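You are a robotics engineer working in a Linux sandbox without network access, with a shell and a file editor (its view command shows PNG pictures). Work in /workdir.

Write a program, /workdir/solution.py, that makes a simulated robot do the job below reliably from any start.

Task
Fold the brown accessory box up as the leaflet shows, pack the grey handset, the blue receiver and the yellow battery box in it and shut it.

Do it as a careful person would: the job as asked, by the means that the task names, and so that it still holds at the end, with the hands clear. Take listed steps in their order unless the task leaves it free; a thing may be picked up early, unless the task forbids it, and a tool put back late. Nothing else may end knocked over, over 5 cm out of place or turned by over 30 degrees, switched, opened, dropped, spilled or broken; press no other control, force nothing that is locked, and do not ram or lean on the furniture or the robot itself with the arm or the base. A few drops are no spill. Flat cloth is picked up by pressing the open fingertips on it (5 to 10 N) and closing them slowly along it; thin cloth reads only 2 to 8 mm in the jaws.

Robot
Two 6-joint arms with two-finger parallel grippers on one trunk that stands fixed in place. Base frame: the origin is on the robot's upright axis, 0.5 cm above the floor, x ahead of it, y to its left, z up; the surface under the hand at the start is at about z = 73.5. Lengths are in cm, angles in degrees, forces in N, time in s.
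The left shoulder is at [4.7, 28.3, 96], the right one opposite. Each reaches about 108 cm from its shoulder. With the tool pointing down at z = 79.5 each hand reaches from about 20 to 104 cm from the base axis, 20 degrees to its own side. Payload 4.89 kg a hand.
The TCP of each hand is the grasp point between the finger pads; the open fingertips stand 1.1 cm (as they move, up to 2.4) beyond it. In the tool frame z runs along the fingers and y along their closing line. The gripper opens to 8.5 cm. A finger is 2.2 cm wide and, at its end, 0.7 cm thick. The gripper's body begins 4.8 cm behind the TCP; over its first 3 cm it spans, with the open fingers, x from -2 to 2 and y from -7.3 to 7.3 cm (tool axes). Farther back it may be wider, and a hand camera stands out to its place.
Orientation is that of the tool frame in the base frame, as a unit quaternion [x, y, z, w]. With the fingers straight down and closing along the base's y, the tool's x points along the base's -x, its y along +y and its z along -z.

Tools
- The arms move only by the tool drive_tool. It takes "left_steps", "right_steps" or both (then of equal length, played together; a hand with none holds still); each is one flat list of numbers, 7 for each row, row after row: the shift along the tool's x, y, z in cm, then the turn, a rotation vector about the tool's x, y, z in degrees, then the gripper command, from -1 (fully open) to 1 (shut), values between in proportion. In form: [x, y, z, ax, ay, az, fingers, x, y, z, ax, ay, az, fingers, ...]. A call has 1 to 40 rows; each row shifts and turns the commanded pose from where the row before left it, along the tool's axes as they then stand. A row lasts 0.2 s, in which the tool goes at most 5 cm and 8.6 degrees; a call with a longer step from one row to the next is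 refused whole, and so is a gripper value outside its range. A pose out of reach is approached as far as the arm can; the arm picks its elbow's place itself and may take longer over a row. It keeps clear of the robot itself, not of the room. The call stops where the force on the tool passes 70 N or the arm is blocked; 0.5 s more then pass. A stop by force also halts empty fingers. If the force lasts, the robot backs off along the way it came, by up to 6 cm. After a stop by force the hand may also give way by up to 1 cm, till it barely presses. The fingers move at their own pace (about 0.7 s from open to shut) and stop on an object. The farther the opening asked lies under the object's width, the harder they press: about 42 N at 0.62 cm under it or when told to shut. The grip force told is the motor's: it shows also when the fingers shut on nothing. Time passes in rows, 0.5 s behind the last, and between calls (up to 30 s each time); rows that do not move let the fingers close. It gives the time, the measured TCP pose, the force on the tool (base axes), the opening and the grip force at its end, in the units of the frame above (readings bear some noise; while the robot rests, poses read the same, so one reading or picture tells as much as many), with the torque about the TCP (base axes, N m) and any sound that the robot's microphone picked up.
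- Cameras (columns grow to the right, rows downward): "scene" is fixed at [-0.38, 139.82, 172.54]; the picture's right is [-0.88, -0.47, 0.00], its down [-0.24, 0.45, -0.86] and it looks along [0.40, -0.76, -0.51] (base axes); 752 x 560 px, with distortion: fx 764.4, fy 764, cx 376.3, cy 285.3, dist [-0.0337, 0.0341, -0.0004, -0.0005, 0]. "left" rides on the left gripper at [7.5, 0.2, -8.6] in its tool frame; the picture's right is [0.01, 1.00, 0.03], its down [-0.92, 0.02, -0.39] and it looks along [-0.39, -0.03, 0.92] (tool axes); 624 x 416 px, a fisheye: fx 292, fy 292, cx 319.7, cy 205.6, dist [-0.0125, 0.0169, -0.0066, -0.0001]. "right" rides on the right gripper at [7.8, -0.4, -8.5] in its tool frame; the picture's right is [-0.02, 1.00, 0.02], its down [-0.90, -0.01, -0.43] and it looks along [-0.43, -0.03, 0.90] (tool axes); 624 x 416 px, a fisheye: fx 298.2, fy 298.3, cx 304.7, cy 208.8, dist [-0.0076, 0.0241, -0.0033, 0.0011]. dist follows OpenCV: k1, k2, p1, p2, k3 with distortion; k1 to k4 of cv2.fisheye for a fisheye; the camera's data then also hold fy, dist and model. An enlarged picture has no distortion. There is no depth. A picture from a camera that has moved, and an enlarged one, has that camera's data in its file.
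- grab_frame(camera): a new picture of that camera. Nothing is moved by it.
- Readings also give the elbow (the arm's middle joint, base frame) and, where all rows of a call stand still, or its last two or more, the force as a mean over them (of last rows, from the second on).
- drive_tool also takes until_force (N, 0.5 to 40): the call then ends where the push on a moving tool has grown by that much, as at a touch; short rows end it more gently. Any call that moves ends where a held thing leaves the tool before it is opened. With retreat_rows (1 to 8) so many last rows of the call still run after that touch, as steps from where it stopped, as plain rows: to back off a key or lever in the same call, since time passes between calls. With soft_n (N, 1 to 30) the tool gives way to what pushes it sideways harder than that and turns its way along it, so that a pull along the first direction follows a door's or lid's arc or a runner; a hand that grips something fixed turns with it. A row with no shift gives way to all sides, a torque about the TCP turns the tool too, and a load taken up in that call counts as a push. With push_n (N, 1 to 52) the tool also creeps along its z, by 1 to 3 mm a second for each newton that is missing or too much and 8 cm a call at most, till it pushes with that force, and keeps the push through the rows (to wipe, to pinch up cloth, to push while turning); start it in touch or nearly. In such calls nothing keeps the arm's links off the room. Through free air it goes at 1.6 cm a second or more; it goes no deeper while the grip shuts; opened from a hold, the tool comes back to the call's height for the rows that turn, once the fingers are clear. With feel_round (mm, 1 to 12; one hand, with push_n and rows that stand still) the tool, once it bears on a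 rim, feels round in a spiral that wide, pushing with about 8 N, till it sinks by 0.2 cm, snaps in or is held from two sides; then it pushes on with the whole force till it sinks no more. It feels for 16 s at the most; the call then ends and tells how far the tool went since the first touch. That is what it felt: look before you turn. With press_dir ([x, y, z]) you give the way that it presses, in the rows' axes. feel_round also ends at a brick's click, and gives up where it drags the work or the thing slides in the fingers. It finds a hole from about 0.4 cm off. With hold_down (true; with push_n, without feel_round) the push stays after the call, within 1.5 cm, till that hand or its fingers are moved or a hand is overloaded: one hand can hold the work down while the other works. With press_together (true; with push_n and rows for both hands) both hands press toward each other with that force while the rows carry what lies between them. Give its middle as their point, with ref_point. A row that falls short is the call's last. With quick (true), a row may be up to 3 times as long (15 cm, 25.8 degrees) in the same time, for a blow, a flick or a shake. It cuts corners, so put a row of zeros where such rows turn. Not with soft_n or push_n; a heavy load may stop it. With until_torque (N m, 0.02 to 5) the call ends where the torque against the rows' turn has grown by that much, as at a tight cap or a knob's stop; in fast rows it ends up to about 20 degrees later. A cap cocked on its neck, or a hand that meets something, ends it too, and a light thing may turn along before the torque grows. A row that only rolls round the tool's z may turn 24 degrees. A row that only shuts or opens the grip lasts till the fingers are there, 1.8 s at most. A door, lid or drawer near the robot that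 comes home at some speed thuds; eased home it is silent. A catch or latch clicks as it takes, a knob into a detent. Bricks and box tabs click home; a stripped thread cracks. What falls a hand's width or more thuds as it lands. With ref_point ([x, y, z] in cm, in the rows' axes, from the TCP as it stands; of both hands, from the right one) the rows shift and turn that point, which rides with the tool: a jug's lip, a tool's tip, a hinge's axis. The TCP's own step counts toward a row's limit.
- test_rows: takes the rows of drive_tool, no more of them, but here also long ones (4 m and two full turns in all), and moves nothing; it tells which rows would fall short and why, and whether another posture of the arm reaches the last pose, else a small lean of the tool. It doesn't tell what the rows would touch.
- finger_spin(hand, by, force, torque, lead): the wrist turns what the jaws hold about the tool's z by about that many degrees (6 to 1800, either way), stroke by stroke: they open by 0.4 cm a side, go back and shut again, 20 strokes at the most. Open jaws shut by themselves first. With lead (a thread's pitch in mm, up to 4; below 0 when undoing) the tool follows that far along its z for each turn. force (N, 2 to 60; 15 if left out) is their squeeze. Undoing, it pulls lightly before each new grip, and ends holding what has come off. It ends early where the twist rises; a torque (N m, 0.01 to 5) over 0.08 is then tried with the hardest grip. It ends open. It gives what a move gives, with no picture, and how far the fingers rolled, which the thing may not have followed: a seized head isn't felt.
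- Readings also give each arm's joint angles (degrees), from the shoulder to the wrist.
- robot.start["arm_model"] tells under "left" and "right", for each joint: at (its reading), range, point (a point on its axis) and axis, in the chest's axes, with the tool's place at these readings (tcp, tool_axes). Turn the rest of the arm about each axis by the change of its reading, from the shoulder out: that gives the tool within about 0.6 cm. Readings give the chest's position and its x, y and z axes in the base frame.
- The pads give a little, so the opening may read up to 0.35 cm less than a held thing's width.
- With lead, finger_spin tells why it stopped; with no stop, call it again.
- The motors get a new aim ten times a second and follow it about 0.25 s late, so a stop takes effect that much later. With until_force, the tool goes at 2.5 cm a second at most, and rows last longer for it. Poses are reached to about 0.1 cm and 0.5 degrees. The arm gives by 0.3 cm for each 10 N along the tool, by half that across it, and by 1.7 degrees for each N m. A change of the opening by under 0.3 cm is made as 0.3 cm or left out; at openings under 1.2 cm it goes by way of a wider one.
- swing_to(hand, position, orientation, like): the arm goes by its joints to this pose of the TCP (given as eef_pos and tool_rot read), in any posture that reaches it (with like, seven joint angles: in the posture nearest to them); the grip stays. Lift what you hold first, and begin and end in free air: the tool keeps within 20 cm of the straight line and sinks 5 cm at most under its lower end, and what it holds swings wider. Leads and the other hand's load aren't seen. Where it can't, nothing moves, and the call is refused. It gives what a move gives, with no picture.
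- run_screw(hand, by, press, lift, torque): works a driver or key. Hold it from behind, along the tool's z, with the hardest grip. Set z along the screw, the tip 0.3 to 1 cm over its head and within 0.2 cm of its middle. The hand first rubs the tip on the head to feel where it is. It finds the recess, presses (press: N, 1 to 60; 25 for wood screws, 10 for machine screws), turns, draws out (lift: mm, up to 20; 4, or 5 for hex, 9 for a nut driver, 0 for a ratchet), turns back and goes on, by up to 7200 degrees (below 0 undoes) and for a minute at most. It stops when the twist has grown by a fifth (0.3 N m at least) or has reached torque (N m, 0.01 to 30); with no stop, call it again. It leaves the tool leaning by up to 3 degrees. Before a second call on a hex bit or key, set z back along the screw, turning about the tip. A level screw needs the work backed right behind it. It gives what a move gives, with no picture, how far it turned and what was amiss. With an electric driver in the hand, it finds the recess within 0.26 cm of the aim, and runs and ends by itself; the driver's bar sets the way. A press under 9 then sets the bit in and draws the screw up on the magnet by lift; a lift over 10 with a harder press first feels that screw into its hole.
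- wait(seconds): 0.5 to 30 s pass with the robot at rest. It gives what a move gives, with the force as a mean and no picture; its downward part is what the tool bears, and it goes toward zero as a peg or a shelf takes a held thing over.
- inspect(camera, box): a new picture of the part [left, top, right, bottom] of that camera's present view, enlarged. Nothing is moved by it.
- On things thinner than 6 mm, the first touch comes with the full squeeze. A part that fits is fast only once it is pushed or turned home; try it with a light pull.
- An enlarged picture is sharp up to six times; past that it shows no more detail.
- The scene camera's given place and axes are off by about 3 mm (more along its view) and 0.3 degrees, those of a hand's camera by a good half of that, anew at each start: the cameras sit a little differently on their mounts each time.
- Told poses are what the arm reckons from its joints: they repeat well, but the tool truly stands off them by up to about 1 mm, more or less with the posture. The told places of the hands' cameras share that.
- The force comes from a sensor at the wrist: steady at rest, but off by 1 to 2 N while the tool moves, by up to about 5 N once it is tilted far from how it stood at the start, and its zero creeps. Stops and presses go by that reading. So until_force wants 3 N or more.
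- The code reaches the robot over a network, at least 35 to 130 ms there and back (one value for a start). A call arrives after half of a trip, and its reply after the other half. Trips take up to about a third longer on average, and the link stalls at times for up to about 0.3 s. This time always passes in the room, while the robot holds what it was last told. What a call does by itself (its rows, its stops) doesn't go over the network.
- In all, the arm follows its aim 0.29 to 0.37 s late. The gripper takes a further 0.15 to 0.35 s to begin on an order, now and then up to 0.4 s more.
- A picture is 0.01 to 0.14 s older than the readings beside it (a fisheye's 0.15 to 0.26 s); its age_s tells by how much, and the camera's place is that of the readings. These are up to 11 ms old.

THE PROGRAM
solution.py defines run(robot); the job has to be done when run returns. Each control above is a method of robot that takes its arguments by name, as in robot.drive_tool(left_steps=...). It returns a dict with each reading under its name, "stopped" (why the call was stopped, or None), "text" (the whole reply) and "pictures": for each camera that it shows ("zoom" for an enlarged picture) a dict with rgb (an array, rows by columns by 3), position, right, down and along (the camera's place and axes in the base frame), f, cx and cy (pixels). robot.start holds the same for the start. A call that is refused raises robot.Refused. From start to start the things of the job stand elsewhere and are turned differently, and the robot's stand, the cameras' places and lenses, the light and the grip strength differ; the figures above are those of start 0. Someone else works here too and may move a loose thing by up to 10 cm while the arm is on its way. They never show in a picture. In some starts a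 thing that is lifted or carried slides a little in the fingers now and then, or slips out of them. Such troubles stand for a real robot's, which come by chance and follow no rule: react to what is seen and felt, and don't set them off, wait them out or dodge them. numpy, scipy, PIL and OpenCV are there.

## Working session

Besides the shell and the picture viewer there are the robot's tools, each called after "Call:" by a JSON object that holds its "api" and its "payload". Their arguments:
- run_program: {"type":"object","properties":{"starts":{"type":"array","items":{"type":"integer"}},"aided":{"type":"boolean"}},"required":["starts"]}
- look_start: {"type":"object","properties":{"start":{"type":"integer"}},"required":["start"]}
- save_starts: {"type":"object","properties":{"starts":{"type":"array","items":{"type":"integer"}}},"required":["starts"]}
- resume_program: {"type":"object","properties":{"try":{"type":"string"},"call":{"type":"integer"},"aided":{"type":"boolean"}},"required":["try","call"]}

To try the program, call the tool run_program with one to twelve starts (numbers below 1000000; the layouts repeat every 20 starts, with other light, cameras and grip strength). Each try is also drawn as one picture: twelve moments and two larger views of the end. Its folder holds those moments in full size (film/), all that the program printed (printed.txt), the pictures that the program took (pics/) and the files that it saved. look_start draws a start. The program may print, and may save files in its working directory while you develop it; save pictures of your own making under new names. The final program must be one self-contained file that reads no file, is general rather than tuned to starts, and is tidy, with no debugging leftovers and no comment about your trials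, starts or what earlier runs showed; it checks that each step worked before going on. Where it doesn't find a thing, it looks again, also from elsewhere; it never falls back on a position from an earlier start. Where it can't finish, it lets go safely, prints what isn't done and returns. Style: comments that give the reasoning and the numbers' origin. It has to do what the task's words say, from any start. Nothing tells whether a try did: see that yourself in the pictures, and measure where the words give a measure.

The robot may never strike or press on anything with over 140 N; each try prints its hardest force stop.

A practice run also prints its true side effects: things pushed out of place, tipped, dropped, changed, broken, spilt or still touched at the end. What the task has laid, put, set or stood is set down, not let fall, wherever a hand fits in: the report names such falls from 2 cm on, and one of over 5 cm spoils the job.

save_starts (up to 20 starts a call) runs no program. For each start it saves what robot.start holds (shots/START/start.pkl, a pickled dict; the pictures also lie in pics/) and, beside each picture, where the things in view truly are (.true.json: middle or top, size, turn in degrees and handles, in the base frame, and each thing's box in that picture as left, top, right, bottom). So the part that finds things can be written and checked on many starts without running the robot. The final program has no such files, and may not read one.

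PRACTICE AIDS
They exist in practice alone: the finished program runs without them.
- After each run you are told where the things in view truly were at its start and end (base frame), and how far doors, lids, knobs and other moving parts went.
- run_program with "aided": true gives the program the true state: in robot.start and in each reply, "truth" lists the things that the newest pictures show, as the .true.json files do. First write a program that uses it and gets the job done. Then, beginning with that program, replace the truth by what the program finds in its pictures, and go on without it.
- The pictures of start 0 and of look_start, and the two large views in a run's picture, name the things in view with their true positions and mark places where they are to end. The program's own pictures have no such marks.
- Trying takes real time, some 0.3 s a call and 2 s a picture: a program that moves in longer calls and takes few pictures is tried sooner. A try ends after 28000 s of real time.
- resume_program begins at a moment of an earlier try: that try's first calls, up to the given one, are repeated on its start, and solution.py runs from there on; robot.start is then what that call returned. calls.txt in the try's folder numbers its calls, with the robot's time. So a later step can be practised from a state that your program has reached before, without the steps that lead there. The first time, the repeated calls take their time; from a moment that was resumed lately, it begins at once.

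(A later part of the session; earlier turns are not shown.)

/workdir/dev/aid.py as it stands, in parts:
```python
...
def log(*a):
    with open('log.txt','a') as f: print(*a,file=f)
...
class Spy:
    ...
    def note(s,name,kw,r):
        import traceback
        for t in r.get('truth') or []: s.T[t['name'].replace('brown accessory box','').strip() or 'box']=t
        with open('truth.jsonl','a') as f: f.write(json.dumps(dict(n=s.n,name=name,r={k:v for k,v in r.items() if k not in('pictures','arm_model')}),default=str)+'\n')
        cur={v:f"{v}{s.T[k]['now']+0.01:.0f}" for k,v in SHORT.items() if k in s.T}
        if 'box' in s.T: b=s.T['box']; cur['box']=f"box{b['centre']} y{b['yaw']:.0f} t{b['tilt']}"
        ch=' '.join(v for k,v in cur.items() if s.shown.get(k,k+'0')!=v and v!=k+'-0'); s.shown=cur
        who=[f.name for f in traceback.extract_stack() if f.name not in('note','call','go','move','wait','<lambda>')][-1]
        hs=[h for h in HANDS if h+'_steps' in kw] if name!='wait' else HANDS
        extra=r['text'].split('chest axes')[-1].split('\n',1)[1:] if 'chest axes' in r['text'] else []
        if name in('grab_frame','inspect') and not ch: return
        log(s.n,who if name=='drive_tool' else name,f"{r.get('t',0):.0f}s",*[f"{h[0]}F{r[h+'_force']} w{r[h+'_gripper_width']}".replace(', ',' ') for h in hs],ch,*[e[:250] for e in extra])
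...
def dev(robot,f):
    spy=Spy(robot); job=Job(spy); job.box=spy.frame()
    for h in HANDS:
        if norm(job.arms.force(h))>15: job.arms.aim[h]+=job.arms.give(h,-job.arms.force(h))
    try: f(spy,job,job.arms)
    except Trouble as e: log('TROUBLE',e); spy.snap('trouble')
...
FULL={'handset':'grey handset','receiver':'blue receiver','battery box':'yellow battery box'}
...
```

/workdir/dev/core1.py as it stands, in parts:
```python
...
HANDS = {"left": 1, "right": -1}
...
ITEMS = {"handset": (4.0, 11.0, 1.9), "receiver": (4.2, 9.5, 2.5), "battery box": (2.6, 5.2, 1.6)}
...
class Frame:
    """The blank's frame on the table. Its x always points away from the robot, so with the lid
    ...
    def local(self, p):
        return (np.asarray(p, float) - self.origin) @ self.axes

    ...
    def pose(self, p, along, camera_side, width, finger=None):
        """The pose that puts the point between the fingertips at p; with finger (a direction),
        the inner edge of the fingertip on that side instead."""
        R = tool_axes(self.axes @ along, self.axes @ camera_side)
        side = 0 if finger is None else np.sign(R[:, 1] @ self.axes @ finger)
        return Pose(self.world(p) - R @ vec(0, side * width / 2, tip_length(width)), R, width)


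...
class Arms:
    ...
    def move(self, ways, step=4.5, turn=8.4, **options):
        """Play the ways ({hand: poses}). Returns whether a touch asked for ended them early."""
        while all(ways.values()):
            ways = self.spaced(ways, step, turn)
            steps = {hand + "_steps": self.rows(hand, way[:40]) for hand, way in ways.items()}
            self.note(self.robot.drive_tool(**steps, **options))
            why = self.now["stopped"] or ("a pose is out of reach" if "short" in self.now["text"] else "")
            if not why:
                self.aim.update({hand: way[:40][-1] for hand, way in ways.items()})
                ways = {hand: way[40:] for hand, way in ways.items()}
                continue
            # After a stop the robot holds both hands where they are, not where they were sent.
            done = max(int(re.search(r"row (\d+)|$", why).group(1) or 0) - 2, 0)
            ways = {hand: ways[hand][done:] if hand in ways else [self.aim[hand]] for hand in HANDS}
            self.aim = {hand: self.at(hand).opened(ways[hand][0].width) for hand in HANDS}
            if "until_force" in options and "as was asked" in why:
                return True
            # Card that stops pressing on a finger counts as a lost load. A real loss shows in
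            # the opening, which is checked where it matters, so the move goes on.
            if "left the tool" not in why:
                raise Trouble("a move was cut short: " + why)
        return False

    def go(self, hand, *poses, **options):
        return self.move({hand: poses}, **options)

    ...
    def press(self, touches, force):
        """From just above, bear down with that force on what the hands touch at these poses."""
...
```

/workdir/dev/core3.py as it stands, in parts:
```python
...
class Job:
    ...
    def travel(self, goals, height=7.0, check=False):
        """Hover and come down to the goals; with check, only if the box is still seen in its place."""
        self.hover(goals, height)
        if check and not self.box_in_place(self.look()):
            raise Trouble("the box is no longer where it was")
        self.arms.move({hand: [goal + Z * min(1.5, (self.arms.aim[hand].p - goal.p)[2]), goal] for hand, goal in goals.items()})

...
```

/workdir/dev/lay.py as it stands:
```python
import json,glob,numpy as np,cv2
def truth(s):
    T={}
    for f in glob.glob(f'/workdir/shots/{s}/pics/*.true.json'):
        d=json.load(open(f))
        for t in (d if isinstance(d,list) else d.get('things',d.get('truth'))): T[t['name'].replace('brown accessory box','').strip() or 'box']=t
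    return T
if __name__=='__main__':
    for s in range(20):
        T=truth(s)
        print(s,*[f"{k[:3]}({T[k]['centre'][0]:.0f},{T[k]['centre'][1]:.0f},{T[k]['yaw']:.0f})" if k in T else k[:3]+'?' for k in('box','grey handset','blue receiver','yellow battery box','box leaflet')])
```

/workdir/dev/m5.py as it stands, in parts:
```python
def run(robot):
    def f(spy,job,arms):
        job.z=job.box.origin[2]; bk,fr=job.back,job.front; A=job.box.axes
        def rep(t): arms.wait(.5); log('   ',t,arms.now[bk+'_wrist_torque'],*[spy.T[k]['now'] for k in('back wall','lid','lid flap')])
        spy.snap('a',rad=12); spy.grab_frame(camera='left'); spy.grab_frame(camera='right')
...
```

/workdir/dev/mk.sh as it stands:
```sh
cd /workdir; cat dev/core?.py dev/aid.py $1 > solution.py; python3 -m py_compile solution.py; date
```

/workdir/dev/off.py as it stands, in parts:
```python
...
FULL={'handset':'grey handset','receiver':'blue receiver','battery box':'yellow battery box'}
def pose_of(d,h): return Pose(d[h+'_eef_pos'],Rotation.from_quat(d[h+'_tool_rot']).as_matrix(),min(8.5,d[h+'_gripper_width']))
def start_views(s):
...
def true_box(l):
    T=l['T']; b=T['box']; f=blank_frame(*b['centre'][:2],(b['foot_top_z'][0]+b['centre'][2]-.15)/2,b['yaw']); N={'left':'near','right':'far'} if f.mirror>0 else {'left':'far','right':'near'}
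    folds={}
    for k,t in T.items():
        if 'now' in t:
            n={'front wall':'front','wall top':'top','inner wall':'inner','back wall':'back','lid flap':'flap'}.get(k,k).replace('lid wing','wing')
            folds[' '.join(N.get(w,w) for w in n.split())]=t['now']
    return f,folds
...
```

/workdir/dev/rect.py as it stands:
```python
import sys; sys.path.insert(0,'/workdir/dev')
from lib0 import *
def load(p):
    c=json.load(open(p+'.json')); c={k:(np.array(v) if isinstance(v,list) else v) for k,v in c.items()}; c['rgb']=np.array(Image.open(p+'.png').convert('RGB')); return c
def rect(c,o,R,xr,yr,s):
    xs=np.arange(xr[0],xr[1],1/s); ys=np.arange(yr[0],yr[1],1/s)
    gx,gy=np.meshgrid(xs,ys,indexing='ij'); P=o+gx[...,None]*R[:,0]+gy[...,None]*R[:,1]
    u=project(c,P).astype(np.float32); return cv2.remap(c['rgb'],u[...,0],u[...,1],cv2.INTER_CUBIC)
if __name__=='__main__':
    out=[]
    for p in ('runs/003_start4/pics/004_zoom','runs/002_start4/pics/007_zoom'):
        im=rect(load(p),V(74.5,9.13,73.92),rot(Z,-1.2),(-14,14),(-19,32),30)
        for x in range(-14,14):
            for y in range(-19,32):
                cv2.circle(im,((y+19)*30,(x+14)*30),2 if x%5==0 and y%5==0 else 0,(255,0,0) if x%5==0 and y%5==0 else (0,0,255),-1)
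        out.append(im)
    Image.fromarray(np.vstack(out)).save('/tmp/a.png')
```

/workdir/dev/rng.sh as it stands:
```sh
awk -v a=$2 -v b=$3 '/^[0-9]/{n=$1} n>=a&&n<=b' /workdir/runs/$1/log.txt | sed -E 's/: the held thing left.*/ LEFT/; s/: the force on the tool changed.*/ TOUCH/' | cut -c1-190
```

```bash
cd /workdir; sh dev/rng.sh 036_start11 30 36 | cut -c1-150;  sh dev/rng.sh 036_start11 60 110 | grep -v -E "hover|travel|wait" | cut -c1-150 | head -50; cat > dev/pl.py <<'EOF'
from off import *
run=sys.argv[1]; a,b=int(sys.argv[2]),int(sys.argv[3]); T={}
for l in open(f'/workdir/runs/{run}/truth.jsonl'):
    d=json.loads(l); r=d['r']
    for t in r.get('truth') or []: T[t['name'].replace('brown accessory box','').strip() or 'box']=t
    if a<=d['n']<=b and d['name']=='drive_tool':
        f,F=true_box({'T':T})
        out=[]
        for h in HANDS:
            p=pose_of(r,h); w=r[h+'_gripper_width']
            if w>3:
                tips=sorted([f.local(p.tips+s*p.R[:,1]*4.25) for s in(-1,1)],key=lambda q:q[2])
                out+=[h[0],tips[0],tips[1][2].round(2),(np.array(r[h+'_force'])@f.axes).round(1),np.array(r[h+'_wrist_torque']),w]
        print(d['n'],*out)
EOF
python3 dev/pl.py 036_start11 36 59; python3 dev/pl.py 036_start5 63 74; python3 dev/pl.py 036_start18 61 70
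```

```text
31 hover 44s lF[-0.4 0.5 0.2] w0.0 rF[-0.7 -0.2 0.1] w8.51 
32 wait 45s lF[-0.5 0.3 0.4] w0.0 rF[-0.2 -0.3 -0.2] w8.51 
  confirm [-0.02 -0.02  0.  ] -0.1 0.99
35 travel 46s lF[-0.5 0.1 1.4] w0.0 rF[-1.4 -0.3 -0.4] w8.51 
36 press 48s lF[0.3 -5.4 38.8] w0.0 
60 crease 75s rF[-1.3 -1.1 -0.1] w8.51 
61 crease 77s rF[-0.4 -0.5 0.1] w8.51 
63 crease 84s rF[0.0 0.0 -0.6] w8.51 
66 press 88s rF[-0.7 -0.5 1.1] w8.51 
67 press 89s rF[0.5 -0.6 2.0] w8.51 
68 peel 90s rF[16.9 -2.1 1.1] w8.56 box[69.5, -3.6, 73.7] y3 t0
69 peel 92s rF[7.5 -2.4 9.8] w8.56 RS72 box[69.4, -3.6, 73.7] y2 t0
   down [-0.04 -0.02 -0.22] slip [ 0.06  0.   -0.  ] F [ 8.  -2.5  9.4]
70 crease 94s rF[0.0 0.2 0.2] w8.51 RS34
71 crease 96s rF[13.0 -1.7 16.7] w8.56 RS143 RF-15 RB-15
73 crease 103s rF[-0.7 0.3 -0.5] w8.51 RS90 RF-33 RB-33
  box match 0.77 1 0.93 [90, 90] [5, 90]
== 77 107s located at [69.3 -3.6] 2.0 err [-0.03 -0.02  0.09] 0.3 RS90 RF-33 RB-33
  confirm [0.   0.02 0.  ] -0.24 0.76
83 press 115s lF[-1.6 -3.5 40.2] w0.0 
84 press 116s rF[-0.8 1.3 3.3] w8.56 
85 peel 118s rF[-11.3 -0.9 1.5] w8.56 
86 peel 118s rF[-15.5 -1.9 2.6] w8.56 box[69.5, -3.5, 73.7] y3 t0
87 peel 119s rF[-16.8 -2.6 0.3] w8.56 box[69.6, -3.4, 73.7] y4 t0
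88 peel 120s rF[-18.0 -2.2 0.7] w8.56 
89 peel 123s rF[-10.6 -1.9 12.4] w8.56 LS69 LID0 box[69.7, -3.4, 73.7] y4 t0
   down [-0.02 -0.02 -0.13] slip [0.53 0.02 0.  ] F [-10.   -1.7  12.5]
90 crease 125s rF[-0.7 0.2 0.2] w8.51 LS32
91 crease 127s rF[-10.3 -1.1 20.1] w8.56 LS143 LF-14 LB-14
93 crease 134s rF[-0.4 -0.4 0.0] w8.51 LS89 LF-28 LB-28
  box match 0.95 0 0.95 [90, 90] [90, 90]
== 97 138s located at [69.4 -3.3] 4.0 err [-0.01 -0.02  0.09] -0.1 LS88 RS90 LF-28 RF-33 LB-28 RB-33
-- done the sides
  confirm [ 0.03 -0.01  0.  ] -0.1 0.99
103 press 145s lF[-2.1 -0.8 14.6] w0.0 
104 fold_ears 148s rF[-1.5 -0.4 -0.3] w0.0 RS86 RF151
106 fold_ears 155s rF[0.4 -0.5 -0.9] w0.0 RF87
109 fold_ears 160s rF[-0.2 -0.9 -0.7] w0.0 LS86 LF149 box[69.5, -3.3, 73.7] y4 t0
36 r [-13.62  -2.58   1.18] 1.75 [-1.  -0.4 -0.4] [ 0.06 -0.14  0.02] 8.51
37 r [-13.62  -2.67   0.11] 0.71 [0.1 0.3 3. ] [ 0.07  0.13 -0.02] 8.51
38 r [-12.68  -2.5    0.1 ] 0.65 [-10.8   1.4   0.8] [ 0.05  0.08 -0.1 ] 8.56
39 r [-12.64  -2.65   0.12] 0.66 [-14.5   0.8  -0.3] [-0.04  0.1   0.01] 8.56
40 r [-12.63  -2.61   0.16] 0.67 [-15.7  -0.8   0.3] [-0.03  0.03  0.2 ] 8.56
41 r [-12.59  -2.64   0.2 ] 0.71 [-6.3  0.4 -2.1] [-0.03 -0.44 -0.03] 8.51
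42 r [-11.73  -2.7    0.39] 1.02 [-0.2 -0.2  0.1] [ 0.03 -0.03  0.01] 8.51
43 r [-14.09  -2.23   4.72] 5.35 [ 0.2 -0.8 -0.4] [0.12 0.02 0.04] 8.51
44 r [-14.07  -2.27   0.94] 1.57 [-0.2 -0.1  0.1] [ 0.01 -0.04  0.01] 8.51
45 r [-14.04  -2.41   0.1 ] 0.71 [-0.1 -0.3  2.9] [-0.06  0.03  0.04] 8.56
46 r [-12.74  -2.48   0.11] 0.74 [ 0.3 -0.6 -0.3] [0.08 0.04 0.02] 8.51
47 r [-12.66  -2.49   0.16] 0.71 [-9.   1.5 -0.6] [ 0.03 -0.03  0.04] 8.51
48 r [-12.14  -2.62   0.37] 0.94 [-2.6  0.2  2.1] [ 0.   -0.06 -0.01] 8.51
49 r [-11.85  -2.7    0.41] 1.0 [-0.9 -0.1 -0.5] [ 0.   -0.15  0.01] 8.51
50 r [-11.53  -2.77   0.46] 1.05 [-0.5 -0.5 -0.2] [ 0.05 -0.08  0.01] 8.51
51 r [-14.11  -2.35   4.83] 5.44 [ 0.1 -0.4 -0.6] [0.07 0.01 0.02] 8.51
52 r [-14.08  -2.31   1.09] 1.68 [-0.3  0.  -0.3] [-0.01 -0.05  0.01] 8.51
53 r [-14.08  -2.46   0.08] 0.65 [ 0.1 -1.1  4.1] [0.04 0.2  0.02] 8.56
54 r [-14.06  -2.43   0.1 ] 0.67 [ 0.5 -1.6  3.1] [-0.01  0.16  0.08] 8.51
55 r [-12.74  -2.56   0.2 ] 0.79 [-1.  -0.6  0.1] [ 0.02 -0.03  0.04] 8.51
56 r [-12.44  -2.6    0.35] 0.92 [-1.6 -0.2  1.6] [0.07 0.01 0.  ] 8.51
57 r [-12.17  -2.68   0.39] 0.96 [-0.8 -0.3  0. ] [ 0.05 -0.05  0.  ] 8.51
58 r [-11.82  -2.74   0.45] 1.05 [-0.1 -0.4 -1. ] [ 0.04 -0.01  0.01] 8.51
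59 r [-11.53  -2.57   0.53] 1.13 [-0.3 -0.2 -0.7] [ 0.03 -0.05  0.01] 8.51
63 r [13.42 -3.18  1.02] 1.65 [-0.5 -0.3  0.4] [ 0.05 -0.09 -0.01] 8.53
64 r [13.28 -3.12  0.12] 0.67 [0.1 0.8 2.7] [-0.01 -0.2   0.05] 8.53
65 r [12.37 -2.92  0.37] 0.8 [ 6.4 -2.4  7.4] [ 0.1  -0.52 -0.05] 8.57
66 r [12.04 -2.85  0.35] 0.76 [ 2.3 -2.   9.3] [ 0.05 -0.49 -0.04] 8.57
67 r [11.8  -2.82  0.35] 0.74 [ 5.2 -0.8  9.9] [-0.01 -0.55 -0.06] 8.57
68 r [11.68 -2.78  0.34] 0.71 [ 5.9 -1.  10.6] [-0.02 -0.64 -0.05] 8.57
69 r [11.4  -2.74  0.36] 0.73 [ 6.3 -2.  10.6] [ 0.01 -0.57 -0.09] 8.57
70 r [13.52 -2.9   4.85] 5.45 [-0.5  0.1  0. ] [-0.02 -0.1  -0.01] 8.53
71 r [13.56 -2.92  1.1 ] 1.67 [-0.6 -0.1  0.7] [ 0.02 -0.11 -0.02] 8.53
72 r [13.5  -2.88  0.13] 0.66 [ 0.8 -0.7  2.9] [ 0.05 -0.21 -0.02] 8.53
73 r [12.69 -2.95  0.12] 0.57 [15.9 -1.   1.4] [ 0.01 -0.26  0.05] 8.57
74 r [ 9.86 -2.84  4.03] 4.36 [ 8.1 -1.6 11.7] [-0.03 -0.71 -0.04] 8.57
61 l [13.17 -2.94  1.04] 1.61 [0.5 0.2 0. ] [0.03 0.07 0.  ] 8.47
62 l [13.05 -3.09  0.05] 0.62 [0.2 0.4 1.9] [ 0.04 -0.12  0.  ] 8.53
63 l [12.67 -3.11  0.1 ] 0.55 [19.  -2.2  0.8] [ 0.09 -0.16 -0.02] 8.57
64 l [ 9.19 -2.98  3.16] 3.76 [ 0.4  0.6 -0.5] [ 0.1   0.04 -0.01] 8.47
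65 l [13.37 -2.98  4.73] 5.34 [ 0.3  0.7 -0.2] [ 0.1   0.03 -0.01] 8.47
66 l [13.36 -2.96  1.02] 1.62 [ 0.3  0.2 -0.1] [0.03 0.04 0.  ] 8.47
67 l [13.39 -2.98  0.05] 0.6 [ 1.1 -0.7  2.6] [-0.08 -0.05  0.01] 8.53
68 l [12.66 -2.71  0.06] 0.51 [16.   1.1  0.6] [ 0.01 -0.21 -0.03] 8.57
69 l [12.71 -2.75  0.04] 0.47 [18.6 -1.6  1.4] [-0.09 -0.3   0.04] 8.57
70 l [ 9.58 -2.79  3.87] 4.26 [ 7.7  0.4 10.5] [-0.05 -0.34  0.02] 8.57
```

```bash
cd /workdir; grep -B9 -A3 "AGAIN" runs/036_start2/log.txt | cut -c1-220;  grep -B5 -A3 "AGAIN" runs/036_start14/log.txt | cut -c1-200; cat dev/grips.py; python3 dev/grips.py '036*' | cut -c1-200 | head -70
```

```text
182 pick 295s rF[-0.3 -0.3 0.1] w8.53 
183 wait 296s lF[0.7 -0.7 -0.8] w8.53 rF[-0.2 -0.1 0.1] w8.53 
  item handset [ 86.23 -33.33  73.45  24.2 ] 0.86 0.97
185 hover 298s rF[-0.1 0.9 0.2] w6.05 
186 pick 300s rF[-0.7 0.4 0.4] w6.05 
187 pick 302s rF[-0.6 0.5 0.7] w3.99 
188 carry 303s rF[-0.5 0.3 -0.3] w3.99 
189 carry 306s rF[-0.9 -0.2 -0.2] w3.63  stopped in row 9 (right hand): the held thing left the tool; the commanded pose is now the measured one
190 carry 308s lF[0.9 -0.1 -0.6] w8.53 rF[-0.2 -0.3 -0.3] w3.63 
  AGAIN the handset slipped out of the fingers
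191 let_go 310s lF[0.1 -0.2 -0.1] w8.53 rF[0.1 0.4 -0.6] w4.43 
192 let_go 313s lF[0.2 -0.2 0.0] w8.53 rF[0.1 0.2 -0.2] w4.43 
193 hover 316s lF[0.0 -0.8 -0.6] w8.53 rF[0.0 0.4 0.3] w8.53 
38 pick 54s lF[0.0 0.1 0.2] w8.53 
39 wait 56s lF[-0.2 0.2 -0.5] w8.53 rF[0.0 -0.1 0.2] w8.53 
  item battery box [ 62.49  19.5   73.28 108.75] 0.91 0.97
41 hover 58s lF[-0.3 0.0 0.2] w7.25 
42 pick 60s lF[-1.0 0.6 3.1] w7.25  stopped in row 1 (left hand): the force on the tool changed by as much as was asked; the commanded pose now lies on the row's line, as far along as the tool got
  AGAIN the fingers met something on the way round the battery box
43 let_go 62s lF[-0.4 -0.5 0.7] w8.03 rF[-0.6 0.1 -0.2] w8.53 
44 let_go 64s lF[-0.5 0.0 -0.3] w8.03 rF[-0.4 0.1 -0.1] w8.53 
45 hover 68s lF[-0.2 0.6 0.4] w8.53 rF[-0.3 -0.1 0.2] w8.53 
import json,glob,sys
for run in sorted(glob.glob('/workdir/runs/'+sys.argv[1])):
    rows={int(l.split()[0]):l.split() for l in open(run+'/log.txt') if l[0].isdigit()}
    print(run[-11:],end=' '); prev=None
    for l in open(run+'/truth.jsonl'):
        d=json.loads(l); r=d['r']; w=rows.get(d['n'])
        if w and w[1] in('pick','carry'):
            h='left' if w[3][0]=='l' else 'right'
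            if r[h+'_gripper_width']<5.6: print(('\n    %d %s'%(d['n'],h[0]) if w[1]=='pick' else ''),f"{r[h+'_gripper_width']}/{r[h+'_grasp_force']}",end='')
    print()
036_start11 
    220 r 4.0/17.7 4.0/17.6 4.0/17.9
    238 r 4.21/18.2 4.21/18.6 4.21/19.2
    256 l 5.2/17.8 5.2/18.1 5.2/17.7
036_start12 
    28 l 5.19/4.0 5.19/4.5 5.19/4.7
    198 r 4.0/4.7 4.0/4.5 4.0/4.8
    216 r 4.2/4.9 4.2/4.6 4.2/4.8
    234 l 5.19/5.3 5.19/5.6 5.19/5.0
036_start13 
    27 r 4.19/20.4 4.19/20.6 4.19/20.5
    247 r 4.0/20.1 4.0/20.3 4.0/19.9
    265 r 4.19/20.8 4.19/20.6 4.19/20.3
    283 l 5.25/20.0 5.25/20.4 5.25/20.4
036_start14 
    27 r 4.0/20.6 4.0/20.9 4.0/20.5
    64 l 5.19/20.1 5.19/20.5 5.19/20.5
    91 r 4.21/20.6 4.21/20.4 4.21/20.3
    249 r 4.0/20.4 4.0/20.2 4.0/20.2
    267 r 4.21/20.5 4.21/20.6 4.21/20.7
    285 l 5.19/20.4 5.19/20.1 5.19/20.3
036_start15 
    181 r 4.0/17.3 4.0/17.1 4.0/17.2
    199 r 4.2/17.0 4.2/17.1 4.2/17.0
    217 l 5.2/17.1 5.2/17.2 5.2/17.0
036_start18 
    201 r 4.01/17.9 4.01/18.5 4.01/18.7
    219 r 4.22/19.1 4.22/18.7 4.22/18.8
    237 l 4.93/0.0
    259 l 5.2/18.5 5.2/18.9 5.2/18.4
036_start19 
    179 r 3.99/18.4 3.99/18.2 3.99/18.2
    197 r 4.2/17.7 4.2/18.2 4.2/18.2
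    215 l 5.21/17.8 5.21/17.4 5.21/17.4
/036_start2 
    27 r 4.2/20.3 4.2/19.3 4.2/19.2
    187 r 3.99/19.0 3.99/19.4 3.63/0.0
    212 r 3.99/18.5 3.99/19.5 3.99/18.8
    230 r 4.2/18.7 4.2/19.0 4.2/19.2
    248 l 5.21/18.7 5.21/18.6 5.21/18.7
/036_start3 
    28 r 4.05/18.8 4.05/18.3 4.05/19.0
    200 r 3.69/0.0
    222 r 4.01/19.1 4.01/19.4 4.01/20.1
    240 r 4.2/18.9 4.2/19.3 4.2/19.7
    258 l 5.21/18.8 5.21/19.5 5.21/18.6
/036_start5 
    27 r 4.0/20.0 4.0/20.3 4.0/20.4
    200 r 4.0/16.5 4.0/16.2 4.0/16.9
    218 r 4.21/16.4 4.21/16.3 4.21/16.2
    236 l 5.18/16.7 5.18/16.4 5.18/16.5
/036_start8 
    29 l 5.21/18.5 5.21/18.1 5.21/18.8
    200 r 4.01/18.3 4.01/18.7 4.01/18.9
    218 r 4.2/19.4 4.2/19.1 4.2/19.0
    236 l 5.21/18.9 5.21/18.7 5.21/18.9
/036_start9 
    28 r 4.2/5.6 4.2/5.3 4.2/4.8
    44 l 5.2/5.5 5.2/5.9 5.2/5.8
    213 r 4.0/5.3 4.0/5.5 4.0/4.9
    231 r 4.2/5.1 4.2/5.2 4.2/4.6
    249 l 5.2/4.8 5.2/4.6 5.2/4.9
```

```bash
cd /workdir; python3 - <<'EOF'
import json,glob
for run in sorted(glob.glob('/workdir/runs/036*')):
    rows={int(l.split()[0]):l.split() for l in open(run+'/log.txt') if l[0].isdigit()}
    o=[];seen=set()
    for l in open(run+'/truth.jsonl'):
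        d=json.loads(l); r=d['r']; w=rows.get(d['n'])
        if not w or 'left_gripper_width' not in r: continue
        for h in('left','right'):
            W,F=r[h+'_gripper_width'],r[h+'_grasp_force']
            key=(w[1],h,round(W*2)/2)
            if w[1] in('pick','raise_lid','roll_front') and (W<1.05 or 5.5<W<7.8) and key not in seen: seen.add(key); o.append(f"{w[1][:4]}{h[0]}{W}/{F}")
    print(run[-7:],*o)
EOF
python3 - <<'EOF'
import json
T={}
for l in open('/workdir/runs/036_start2/truth.jsonl'):
    d=json.loads(l); r=d['r']
    if 187<=d['n']<=200:
        print(d['n'],r.get('t'),r.get('right_eef_pos'),[(t['centre'],t['yaw'],t.get('tilt')) for t in r.get('truth') or [] if 'handset' in t['name']], r.get('heard'))
EOF
```

```text
start11 rolll0.0/29.0 rollr0.0/31.5 rollr0.92/12.9 pickr6.05/0.1 pickl7.25/0.0 raisl0.28/33.6 raisr0.0/29.0 raisl0.0/31.3
start12 pickl7.24/0.0 rolll0.0/9.8 rollr0.0/14.8 rollr0.92/8.9 pickr6.05/0.1 raisl0.29/14.8 raisr0.0/9.9 raisl0.0/15.6
start13 pickr6.24/0.1 rolll0.0/31.6 rollr0.0/31.7 rollr0.93/14.4 pickl7.23/0.1 raisl0.29/36.1 raisr0.0/31.8 raisl0.0/34.0
start14 pickr6.0/0.0 pickl7.25/0.4 rolll0.0/28.1 rollr0.0/24.6 rolll0.93/10.9 raisl0.0/24.9 raisr0.29/29.6 raisr0.0/27.9
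start15 rolll0.0/25.8 rollr0.0/28.9 rollr0.92/14.3 pickr6.04/0.0 pickl7.24/0.2 raisl0.28/29.9 raisr0.0/25.9 raisl0.0/29.2
start18 rolll0.0/32.1 rollr0.0/29.8 rolll0.92/13.9 pickr5.98/0.1 pickr6.26/0.1 pickl7.24/0.1 raisl0.0/29.8 raisr0.27/34.1 raisr0.0/32.5
start19 rolll0.0/22.2 rollr0.0/25.7 rollr0.91/13.3 pickr5.98/0.0 pickl7.21/0.1 raisl0.28/26.3 raisr0.0/21.9 raisl0.0/25.6
_start2 pickr6.24/0.2 rolll0.0/24.0 rollr0.0/27.7 rollr0.92/9.9 pickl7.25/0.1 raisl0.27/27.9 raisr0.0/24.1 raisl0.0/27.2
_start3 pickr6.04/0.0 rolll0.0/31.5 rollr0.0/32.8 rollr0.91/13.7 pickl7.24/0.1 raisl0.29/35.7 raisr0.0/30.4 raisl0.0/33.0
_start5 pickr6.05/0.1 rolll0.0/33.0 rollr0.0/34.8 rollr0.94/25.7 pickl7.2/0.0 raisl0.29/37.4 raisr0.0/33.3 raisl0.0/34.9
_start8 pickl7.25/0.1 rolll0.0/15.2 rollr0.0/14.4 rollr0.96/9.9 pickr6.0/0.0 raisl0.29/19.9 raisr0.0/14.7 raisl0.0/20.1
_start9 pickr6.2/0.1 pickl7.21/0.0 rolll0.0/16.7 rollr0.0/12.1 rolll0.92/9.9 raisl0.0/12.3 raisr0.28/17.2 raisr0.0/17.5
187 302.4 [86.06, -33.27, 76.05] [([86.1, -33.2, 74.4], 24.0, 0)] None
188 303.4 [86.02, -33.25, 80.98] [([86.0, -33.2, 79.3], 24.0, 0)] None
189 305.7 [73.8, -11.41, 80.93] [([77.5, -17.5, 74.4], 61.0, 0)] None
190 308.4 [66.48, 1.64, 81.04] [([77.5, -17.5, 74.4], 61.0, 0)] None
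191 309.8 [66.49, 1.54, 81.26] [([77.5, -17.5, 74.4], 61.0, 0)] None
192 312.9 [66.48, 1.66, 95.61] [([77.5, -17.5, 74.4], 61.0, 0)] None
193 316.1 [67.64, -9.03, 94.52] [([77.5, -17.5, 74.4], 61.0, 0)] None
194 317.2 [67.63, -9.02, 94.5] [([77.5, -17.5, 74.4], 61.0, 0)] None
195 None None [([77.5, -17.5, 74.4], 61.0, 0)] None
196 None None [([77.5, -17.5, 74.4], 61.0, 0)] None
197 321.2 [55.97, -16.02, 111.53] [([77.5, -17.5, 74.4], 61.0, 0)] None
198 322.3 [55.99, -16.0, 111.54] [([77.5, -17.5, 74.4], 61.0, 0)] None
199 None None [([77.5, -17.5, 74.4], 61.0, 0)] None
200 None None [([77.5, -17.5, 74.4], 61.0, 0)] None
```

```bash
cd /workdir; grep -n -B2 -A1 "done packing the handset" runs/036_start15/log.txt | cut -c1-120; cat > dev/m5.py <<'EOF'
def run(robot):
    def f(spy,job,arms):
        job.z=job.box.origin[2]; h='right'
        def where(n): t=spy.T[FULL[n]]; return t['centre'],t['yaw'],t.get('tilt')
        for n,force,lean in (('handset',5,0),('handset',12,0),('receiver',5,0),('receiver',12,0)):
            c=np.array(where(n)[0]); top=Frame(*c,0).pose(Z*ITEMS[n][2]/2,-Z,-X,0)
            job.travel({h:top+Z}); arms.press({h:top},force)
            arms.go(h,arms.aim[h]+Y*-2.5,step=.6); log('   ',n,force,c,where(n),arms.force(h))
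            arms.go(h,arms.aim[h]+Z*6)
    dev(robot,f)
EOF
sh dev/mk.sh dev/m5.py
```

```text
201-190 wait 307s lF[0.3 -0.8 -0.7] w8.53 rF[0.1 -1.1 -0.5] w8.53 
202-  item handset [61.53 -1.02 73.18 90.79] 0.96 0.98
203:-- done packing the handset
204-192 hover 310s lF[0.5 -0.2 -0.9] w8.53 rF[0.1 -0.5 -0.5] w8.53 
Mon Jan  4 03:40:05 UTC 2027
```

Call:
{"api": "resume_program", "payload": {"try": "036_start15", "call": 192, "aided": true}}

```text
start 15: the program ran to its end; ended at 345 s after 23 calls; force stops 0; side effects: none; picture: runs/037_start15/film.png
truly, at the start (base frame, cm): brown accessory box middle [64.4, -8.4, 73.2], turned 4.0 degrees; grey handset middle [55.3, -39.9, 74.0], turned 17.0 degrees; brown accessory box inside top [64.4, -8.3, 73.4], turned 4.0 degrees; blue receiver middle [69.9, -45.7, 74.3], turned 2.0 degrees; yellow battery box middle [64.0, 39.9, 73.9], turned 138.0 degrees; brown accessory box left front ear middle [54.4, -19.5, 73.2], turned to -0.0 degrees (shut 90.0, open 0.0); brown accessory box lid flap middle [62.5, 20.7, 73.2], turned to 0.0 degrees (shut 90.0, open 0.0); brown accessory box lid middle [63.1, 11.5, 73.2], turned to 0.0 degrees (shut 90.0, open 0.0); brown accessory box left lid wing middle [53.3, 11.1, 73.2], turned to 0.0 degrees (shut 90.0, open 0.0); brown accessory box inner wall middle [65.4, -23.4, 73.2], turned to 0.0 degrees (shut 90.0, open 0.0); brown accessory box wall top middle [65.2, -21.0, 73.2], turned to 0.0 degrees (shut 90.0, open 0.0); brown accessory box front wall middle [65.0, -18.6, 73.2], turned to -0.0 degrees (shut 90.0, open 0.0); brown accessory box right lid wing middle [72.8, 12.4, 73.2], turned to 0.0 degrees (shut 90.0, open 0.0); brown accessory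 box back wall middle [63.7, 1.8, 73.2], turned to -0.0 degrees (shut 90.0, open 0.0); brown accessory box left back ear middle [53.1, 1.0, 73.2], turned to 0.0 degrees (shut 90.0, open 0.0); brown accessory box left side middle [53.7, -9.1, 73.2], turned to 0.0 degrees (shut 90.0, open 0.0)
truly, at the end (base frame, cm): brown accessory box middle [62.9, -4.7, 73.2], turned 0.0 degrees; grey handset middle [61.4, -5.7, 74.3], turned 88.0 degrees; brown accessory box inside top [62.9, -4.6, 73.4], turned 0.0 degrees; blue receiver middle [69.8, -50.6, 74.3], turned 2.0 degrees; yellow battery box middle [64.0, 39.9, 73.9], turned 138.0 degrees; brown accessory box lid flap middle [62.7, 23.9, 74.5], turned to 50.0 degrees (shut 90.0, open 0.0); brown accessory box left lid wing middle [54.7, 15.4, 74.8], turned to 93.7 degrees (shut 90.0, open 0.0); brown accessory box lid middle [62.8, 15.2, 73.2], turned to -0.0 degrees (shut 90.0, open 0.0); brown accessory box right lid wing middle [70.9, 15.5, 74.8], turned to 93.4 degrees (shut 90.0, open 0.0); brown accessory box back wall middle [62.8, 5.5, 73.2], turned to 0.0 degrees (shut 90.0, open 0.0); brown accessory box left back ear middle [56.5, 3.2, 75.3], turned to 86.1 degrees (shut 90.0, open 0.0); brown accessory box right front ear middle [69.1, -12.6, 75.3], turned to 89.5 degrees (shut 90.0, open 0.0); brown accessory box wall top middle [62.9, -12.6, 77.4], turned to 84.7 degrees (shut 90.0, open 0.0); brown accessory box front wall middle [62.9, -12.9, 75.3], turned to 89.3 degrees (shut 90.0, open 0.0); brown accessory box inner wall middle [62.9, -12.2, 75.4], turned to 94.2 degrees (shut 90.0, open 0.0); brown accessory box right back ear middle [69.2, 3.3, 75.3], turned to 86.1 degrees (shut 90.0, open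 0.0)
truly, parts that move: brown accessory box left front ear turns from 90 (shut) to 0 (open) degrees: -0 at the start, -66.2 to 150.4 on the way, 89.5 at the end; brown accessory box lid flap turns from 90 (shut) to 0 (open) degrees: 0 at the start, 0 to 97.8 on the way, 50 at the end; brown accessory box lid turns from 90 (shut) to 0 (open) degrees: 0 at the start, -0.1 to 0.1 on the way, -0 at the end; brown accessory box left lid wing turns from 90 (shut) to 0 (open) degrees: 0 at the start, 0 to 160.6 on the way, 93.7 at the end; brown accessory box inner wall turns from 90 (shut) to 0 (open) degrees: 0 at the start, 0 to 130.8 on the way, 94.2 at the end; brown accessory box wall top turns from 90 (shut) to 0 (open) degrees: 0 at the start, 0 to 86.7 on the way, 84.7 at the end; brown accessory box front wall turns from 90 (shut) to 0 (open) degrees: -0 at the start, -0.1 to 90.7 on the way, 89.3 at the end; brown accessory box right lid wing turns from 90 (shut) to 0 (open) degrees: 0 at the start, 0 to 160.1 on the way, 93.4 at the end
```

```bash
cd /workdir; cat runs/037*/log.txt | cut -c1-200
```

```text
0 start 310s LS89 LF90 RF90 FW89 WT85 IW94 LW94 RW93 FL50 box[62.9, -4.7, 73.2] y0 t0
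1 hover 313s rF[-0.5 -0.7 -0.5] w0.0 RS89 LB86 RB86
2 travel 314s rF[-0.2 -0.9 -0.1] w0.0 
3 press 316s rF[-2.2 -2.1 9.0] w0.0 
4 press 317s rF[-0.7 -1.5 4.5] w0.0 
5 f 318s rF[0.5 1.2 3.8] w0.0 
    handset 5 [61.5 -1.  74.3] ([61.5, -3.1, 74.3], 94.0, 0) [0.7 2.1 3.9]
6 f 319s rF[-0.2 -0.4 -0.5] w0.0 
7 hover 321s rF[0.1 -0.2 0.1] w0.0 
8 travel 322s rF[0.2 -0.5 0.1] w0.0 
9 press 323s rF[0.4 -1.6 15.1] w0.0 
10 press 324s rF[1.2 -1.3 12.7] w0.0 
11 f 326s rF[0.7 4.1 11.7] w0.0 
    handset 12 [61.4 -3.2 74.3] ([61.5, -5.6, 74.3], 88.0, 0) [ 0.5  4.6 11.6]
12 f 327s rF[-0.2 -0.8 -0.8] w0.0 
13 hover 331s rF[-0.7 -0.3 -0.3] w0.0 
14 travel 332s rF[-0.3 -0.5 0.4] w0.0 
15 press 333s rF[0.9 0.9 8.3] w0.0 
16 press 334s rF[-0.3 1.7 4.6] w0.0 
17 f 336s rF[0.5 1.5 3.8] w0.0 
    receiver 5 [ 69.9 -45.7  74.3] ([69.9, -48.1, 74.3], 2.0, 0) [0.8 2.  3.4]
18 f 337s rF[-0.1 -0.7 -0.8] w0.0 
19 hover 339s rF[-0.4 -0.8 -0.4] w0.0 
20 travel 340s rF[-0.3 -0.5 0.5] w0.0 
21 press 342s rF[-1.1 1.2 14.9] w0.0 
22 f 344s rF[0.1 1.6 16.7] w0.0 
    receiver 12 [ 69.9 -48.1  74.3] ([69.9, -50.6, 74.3], 2.0, 0) [ 0.4  2.1 16.2]
23 f 345s rF[-0.3 -0.4 -0.6] w0.0 
```

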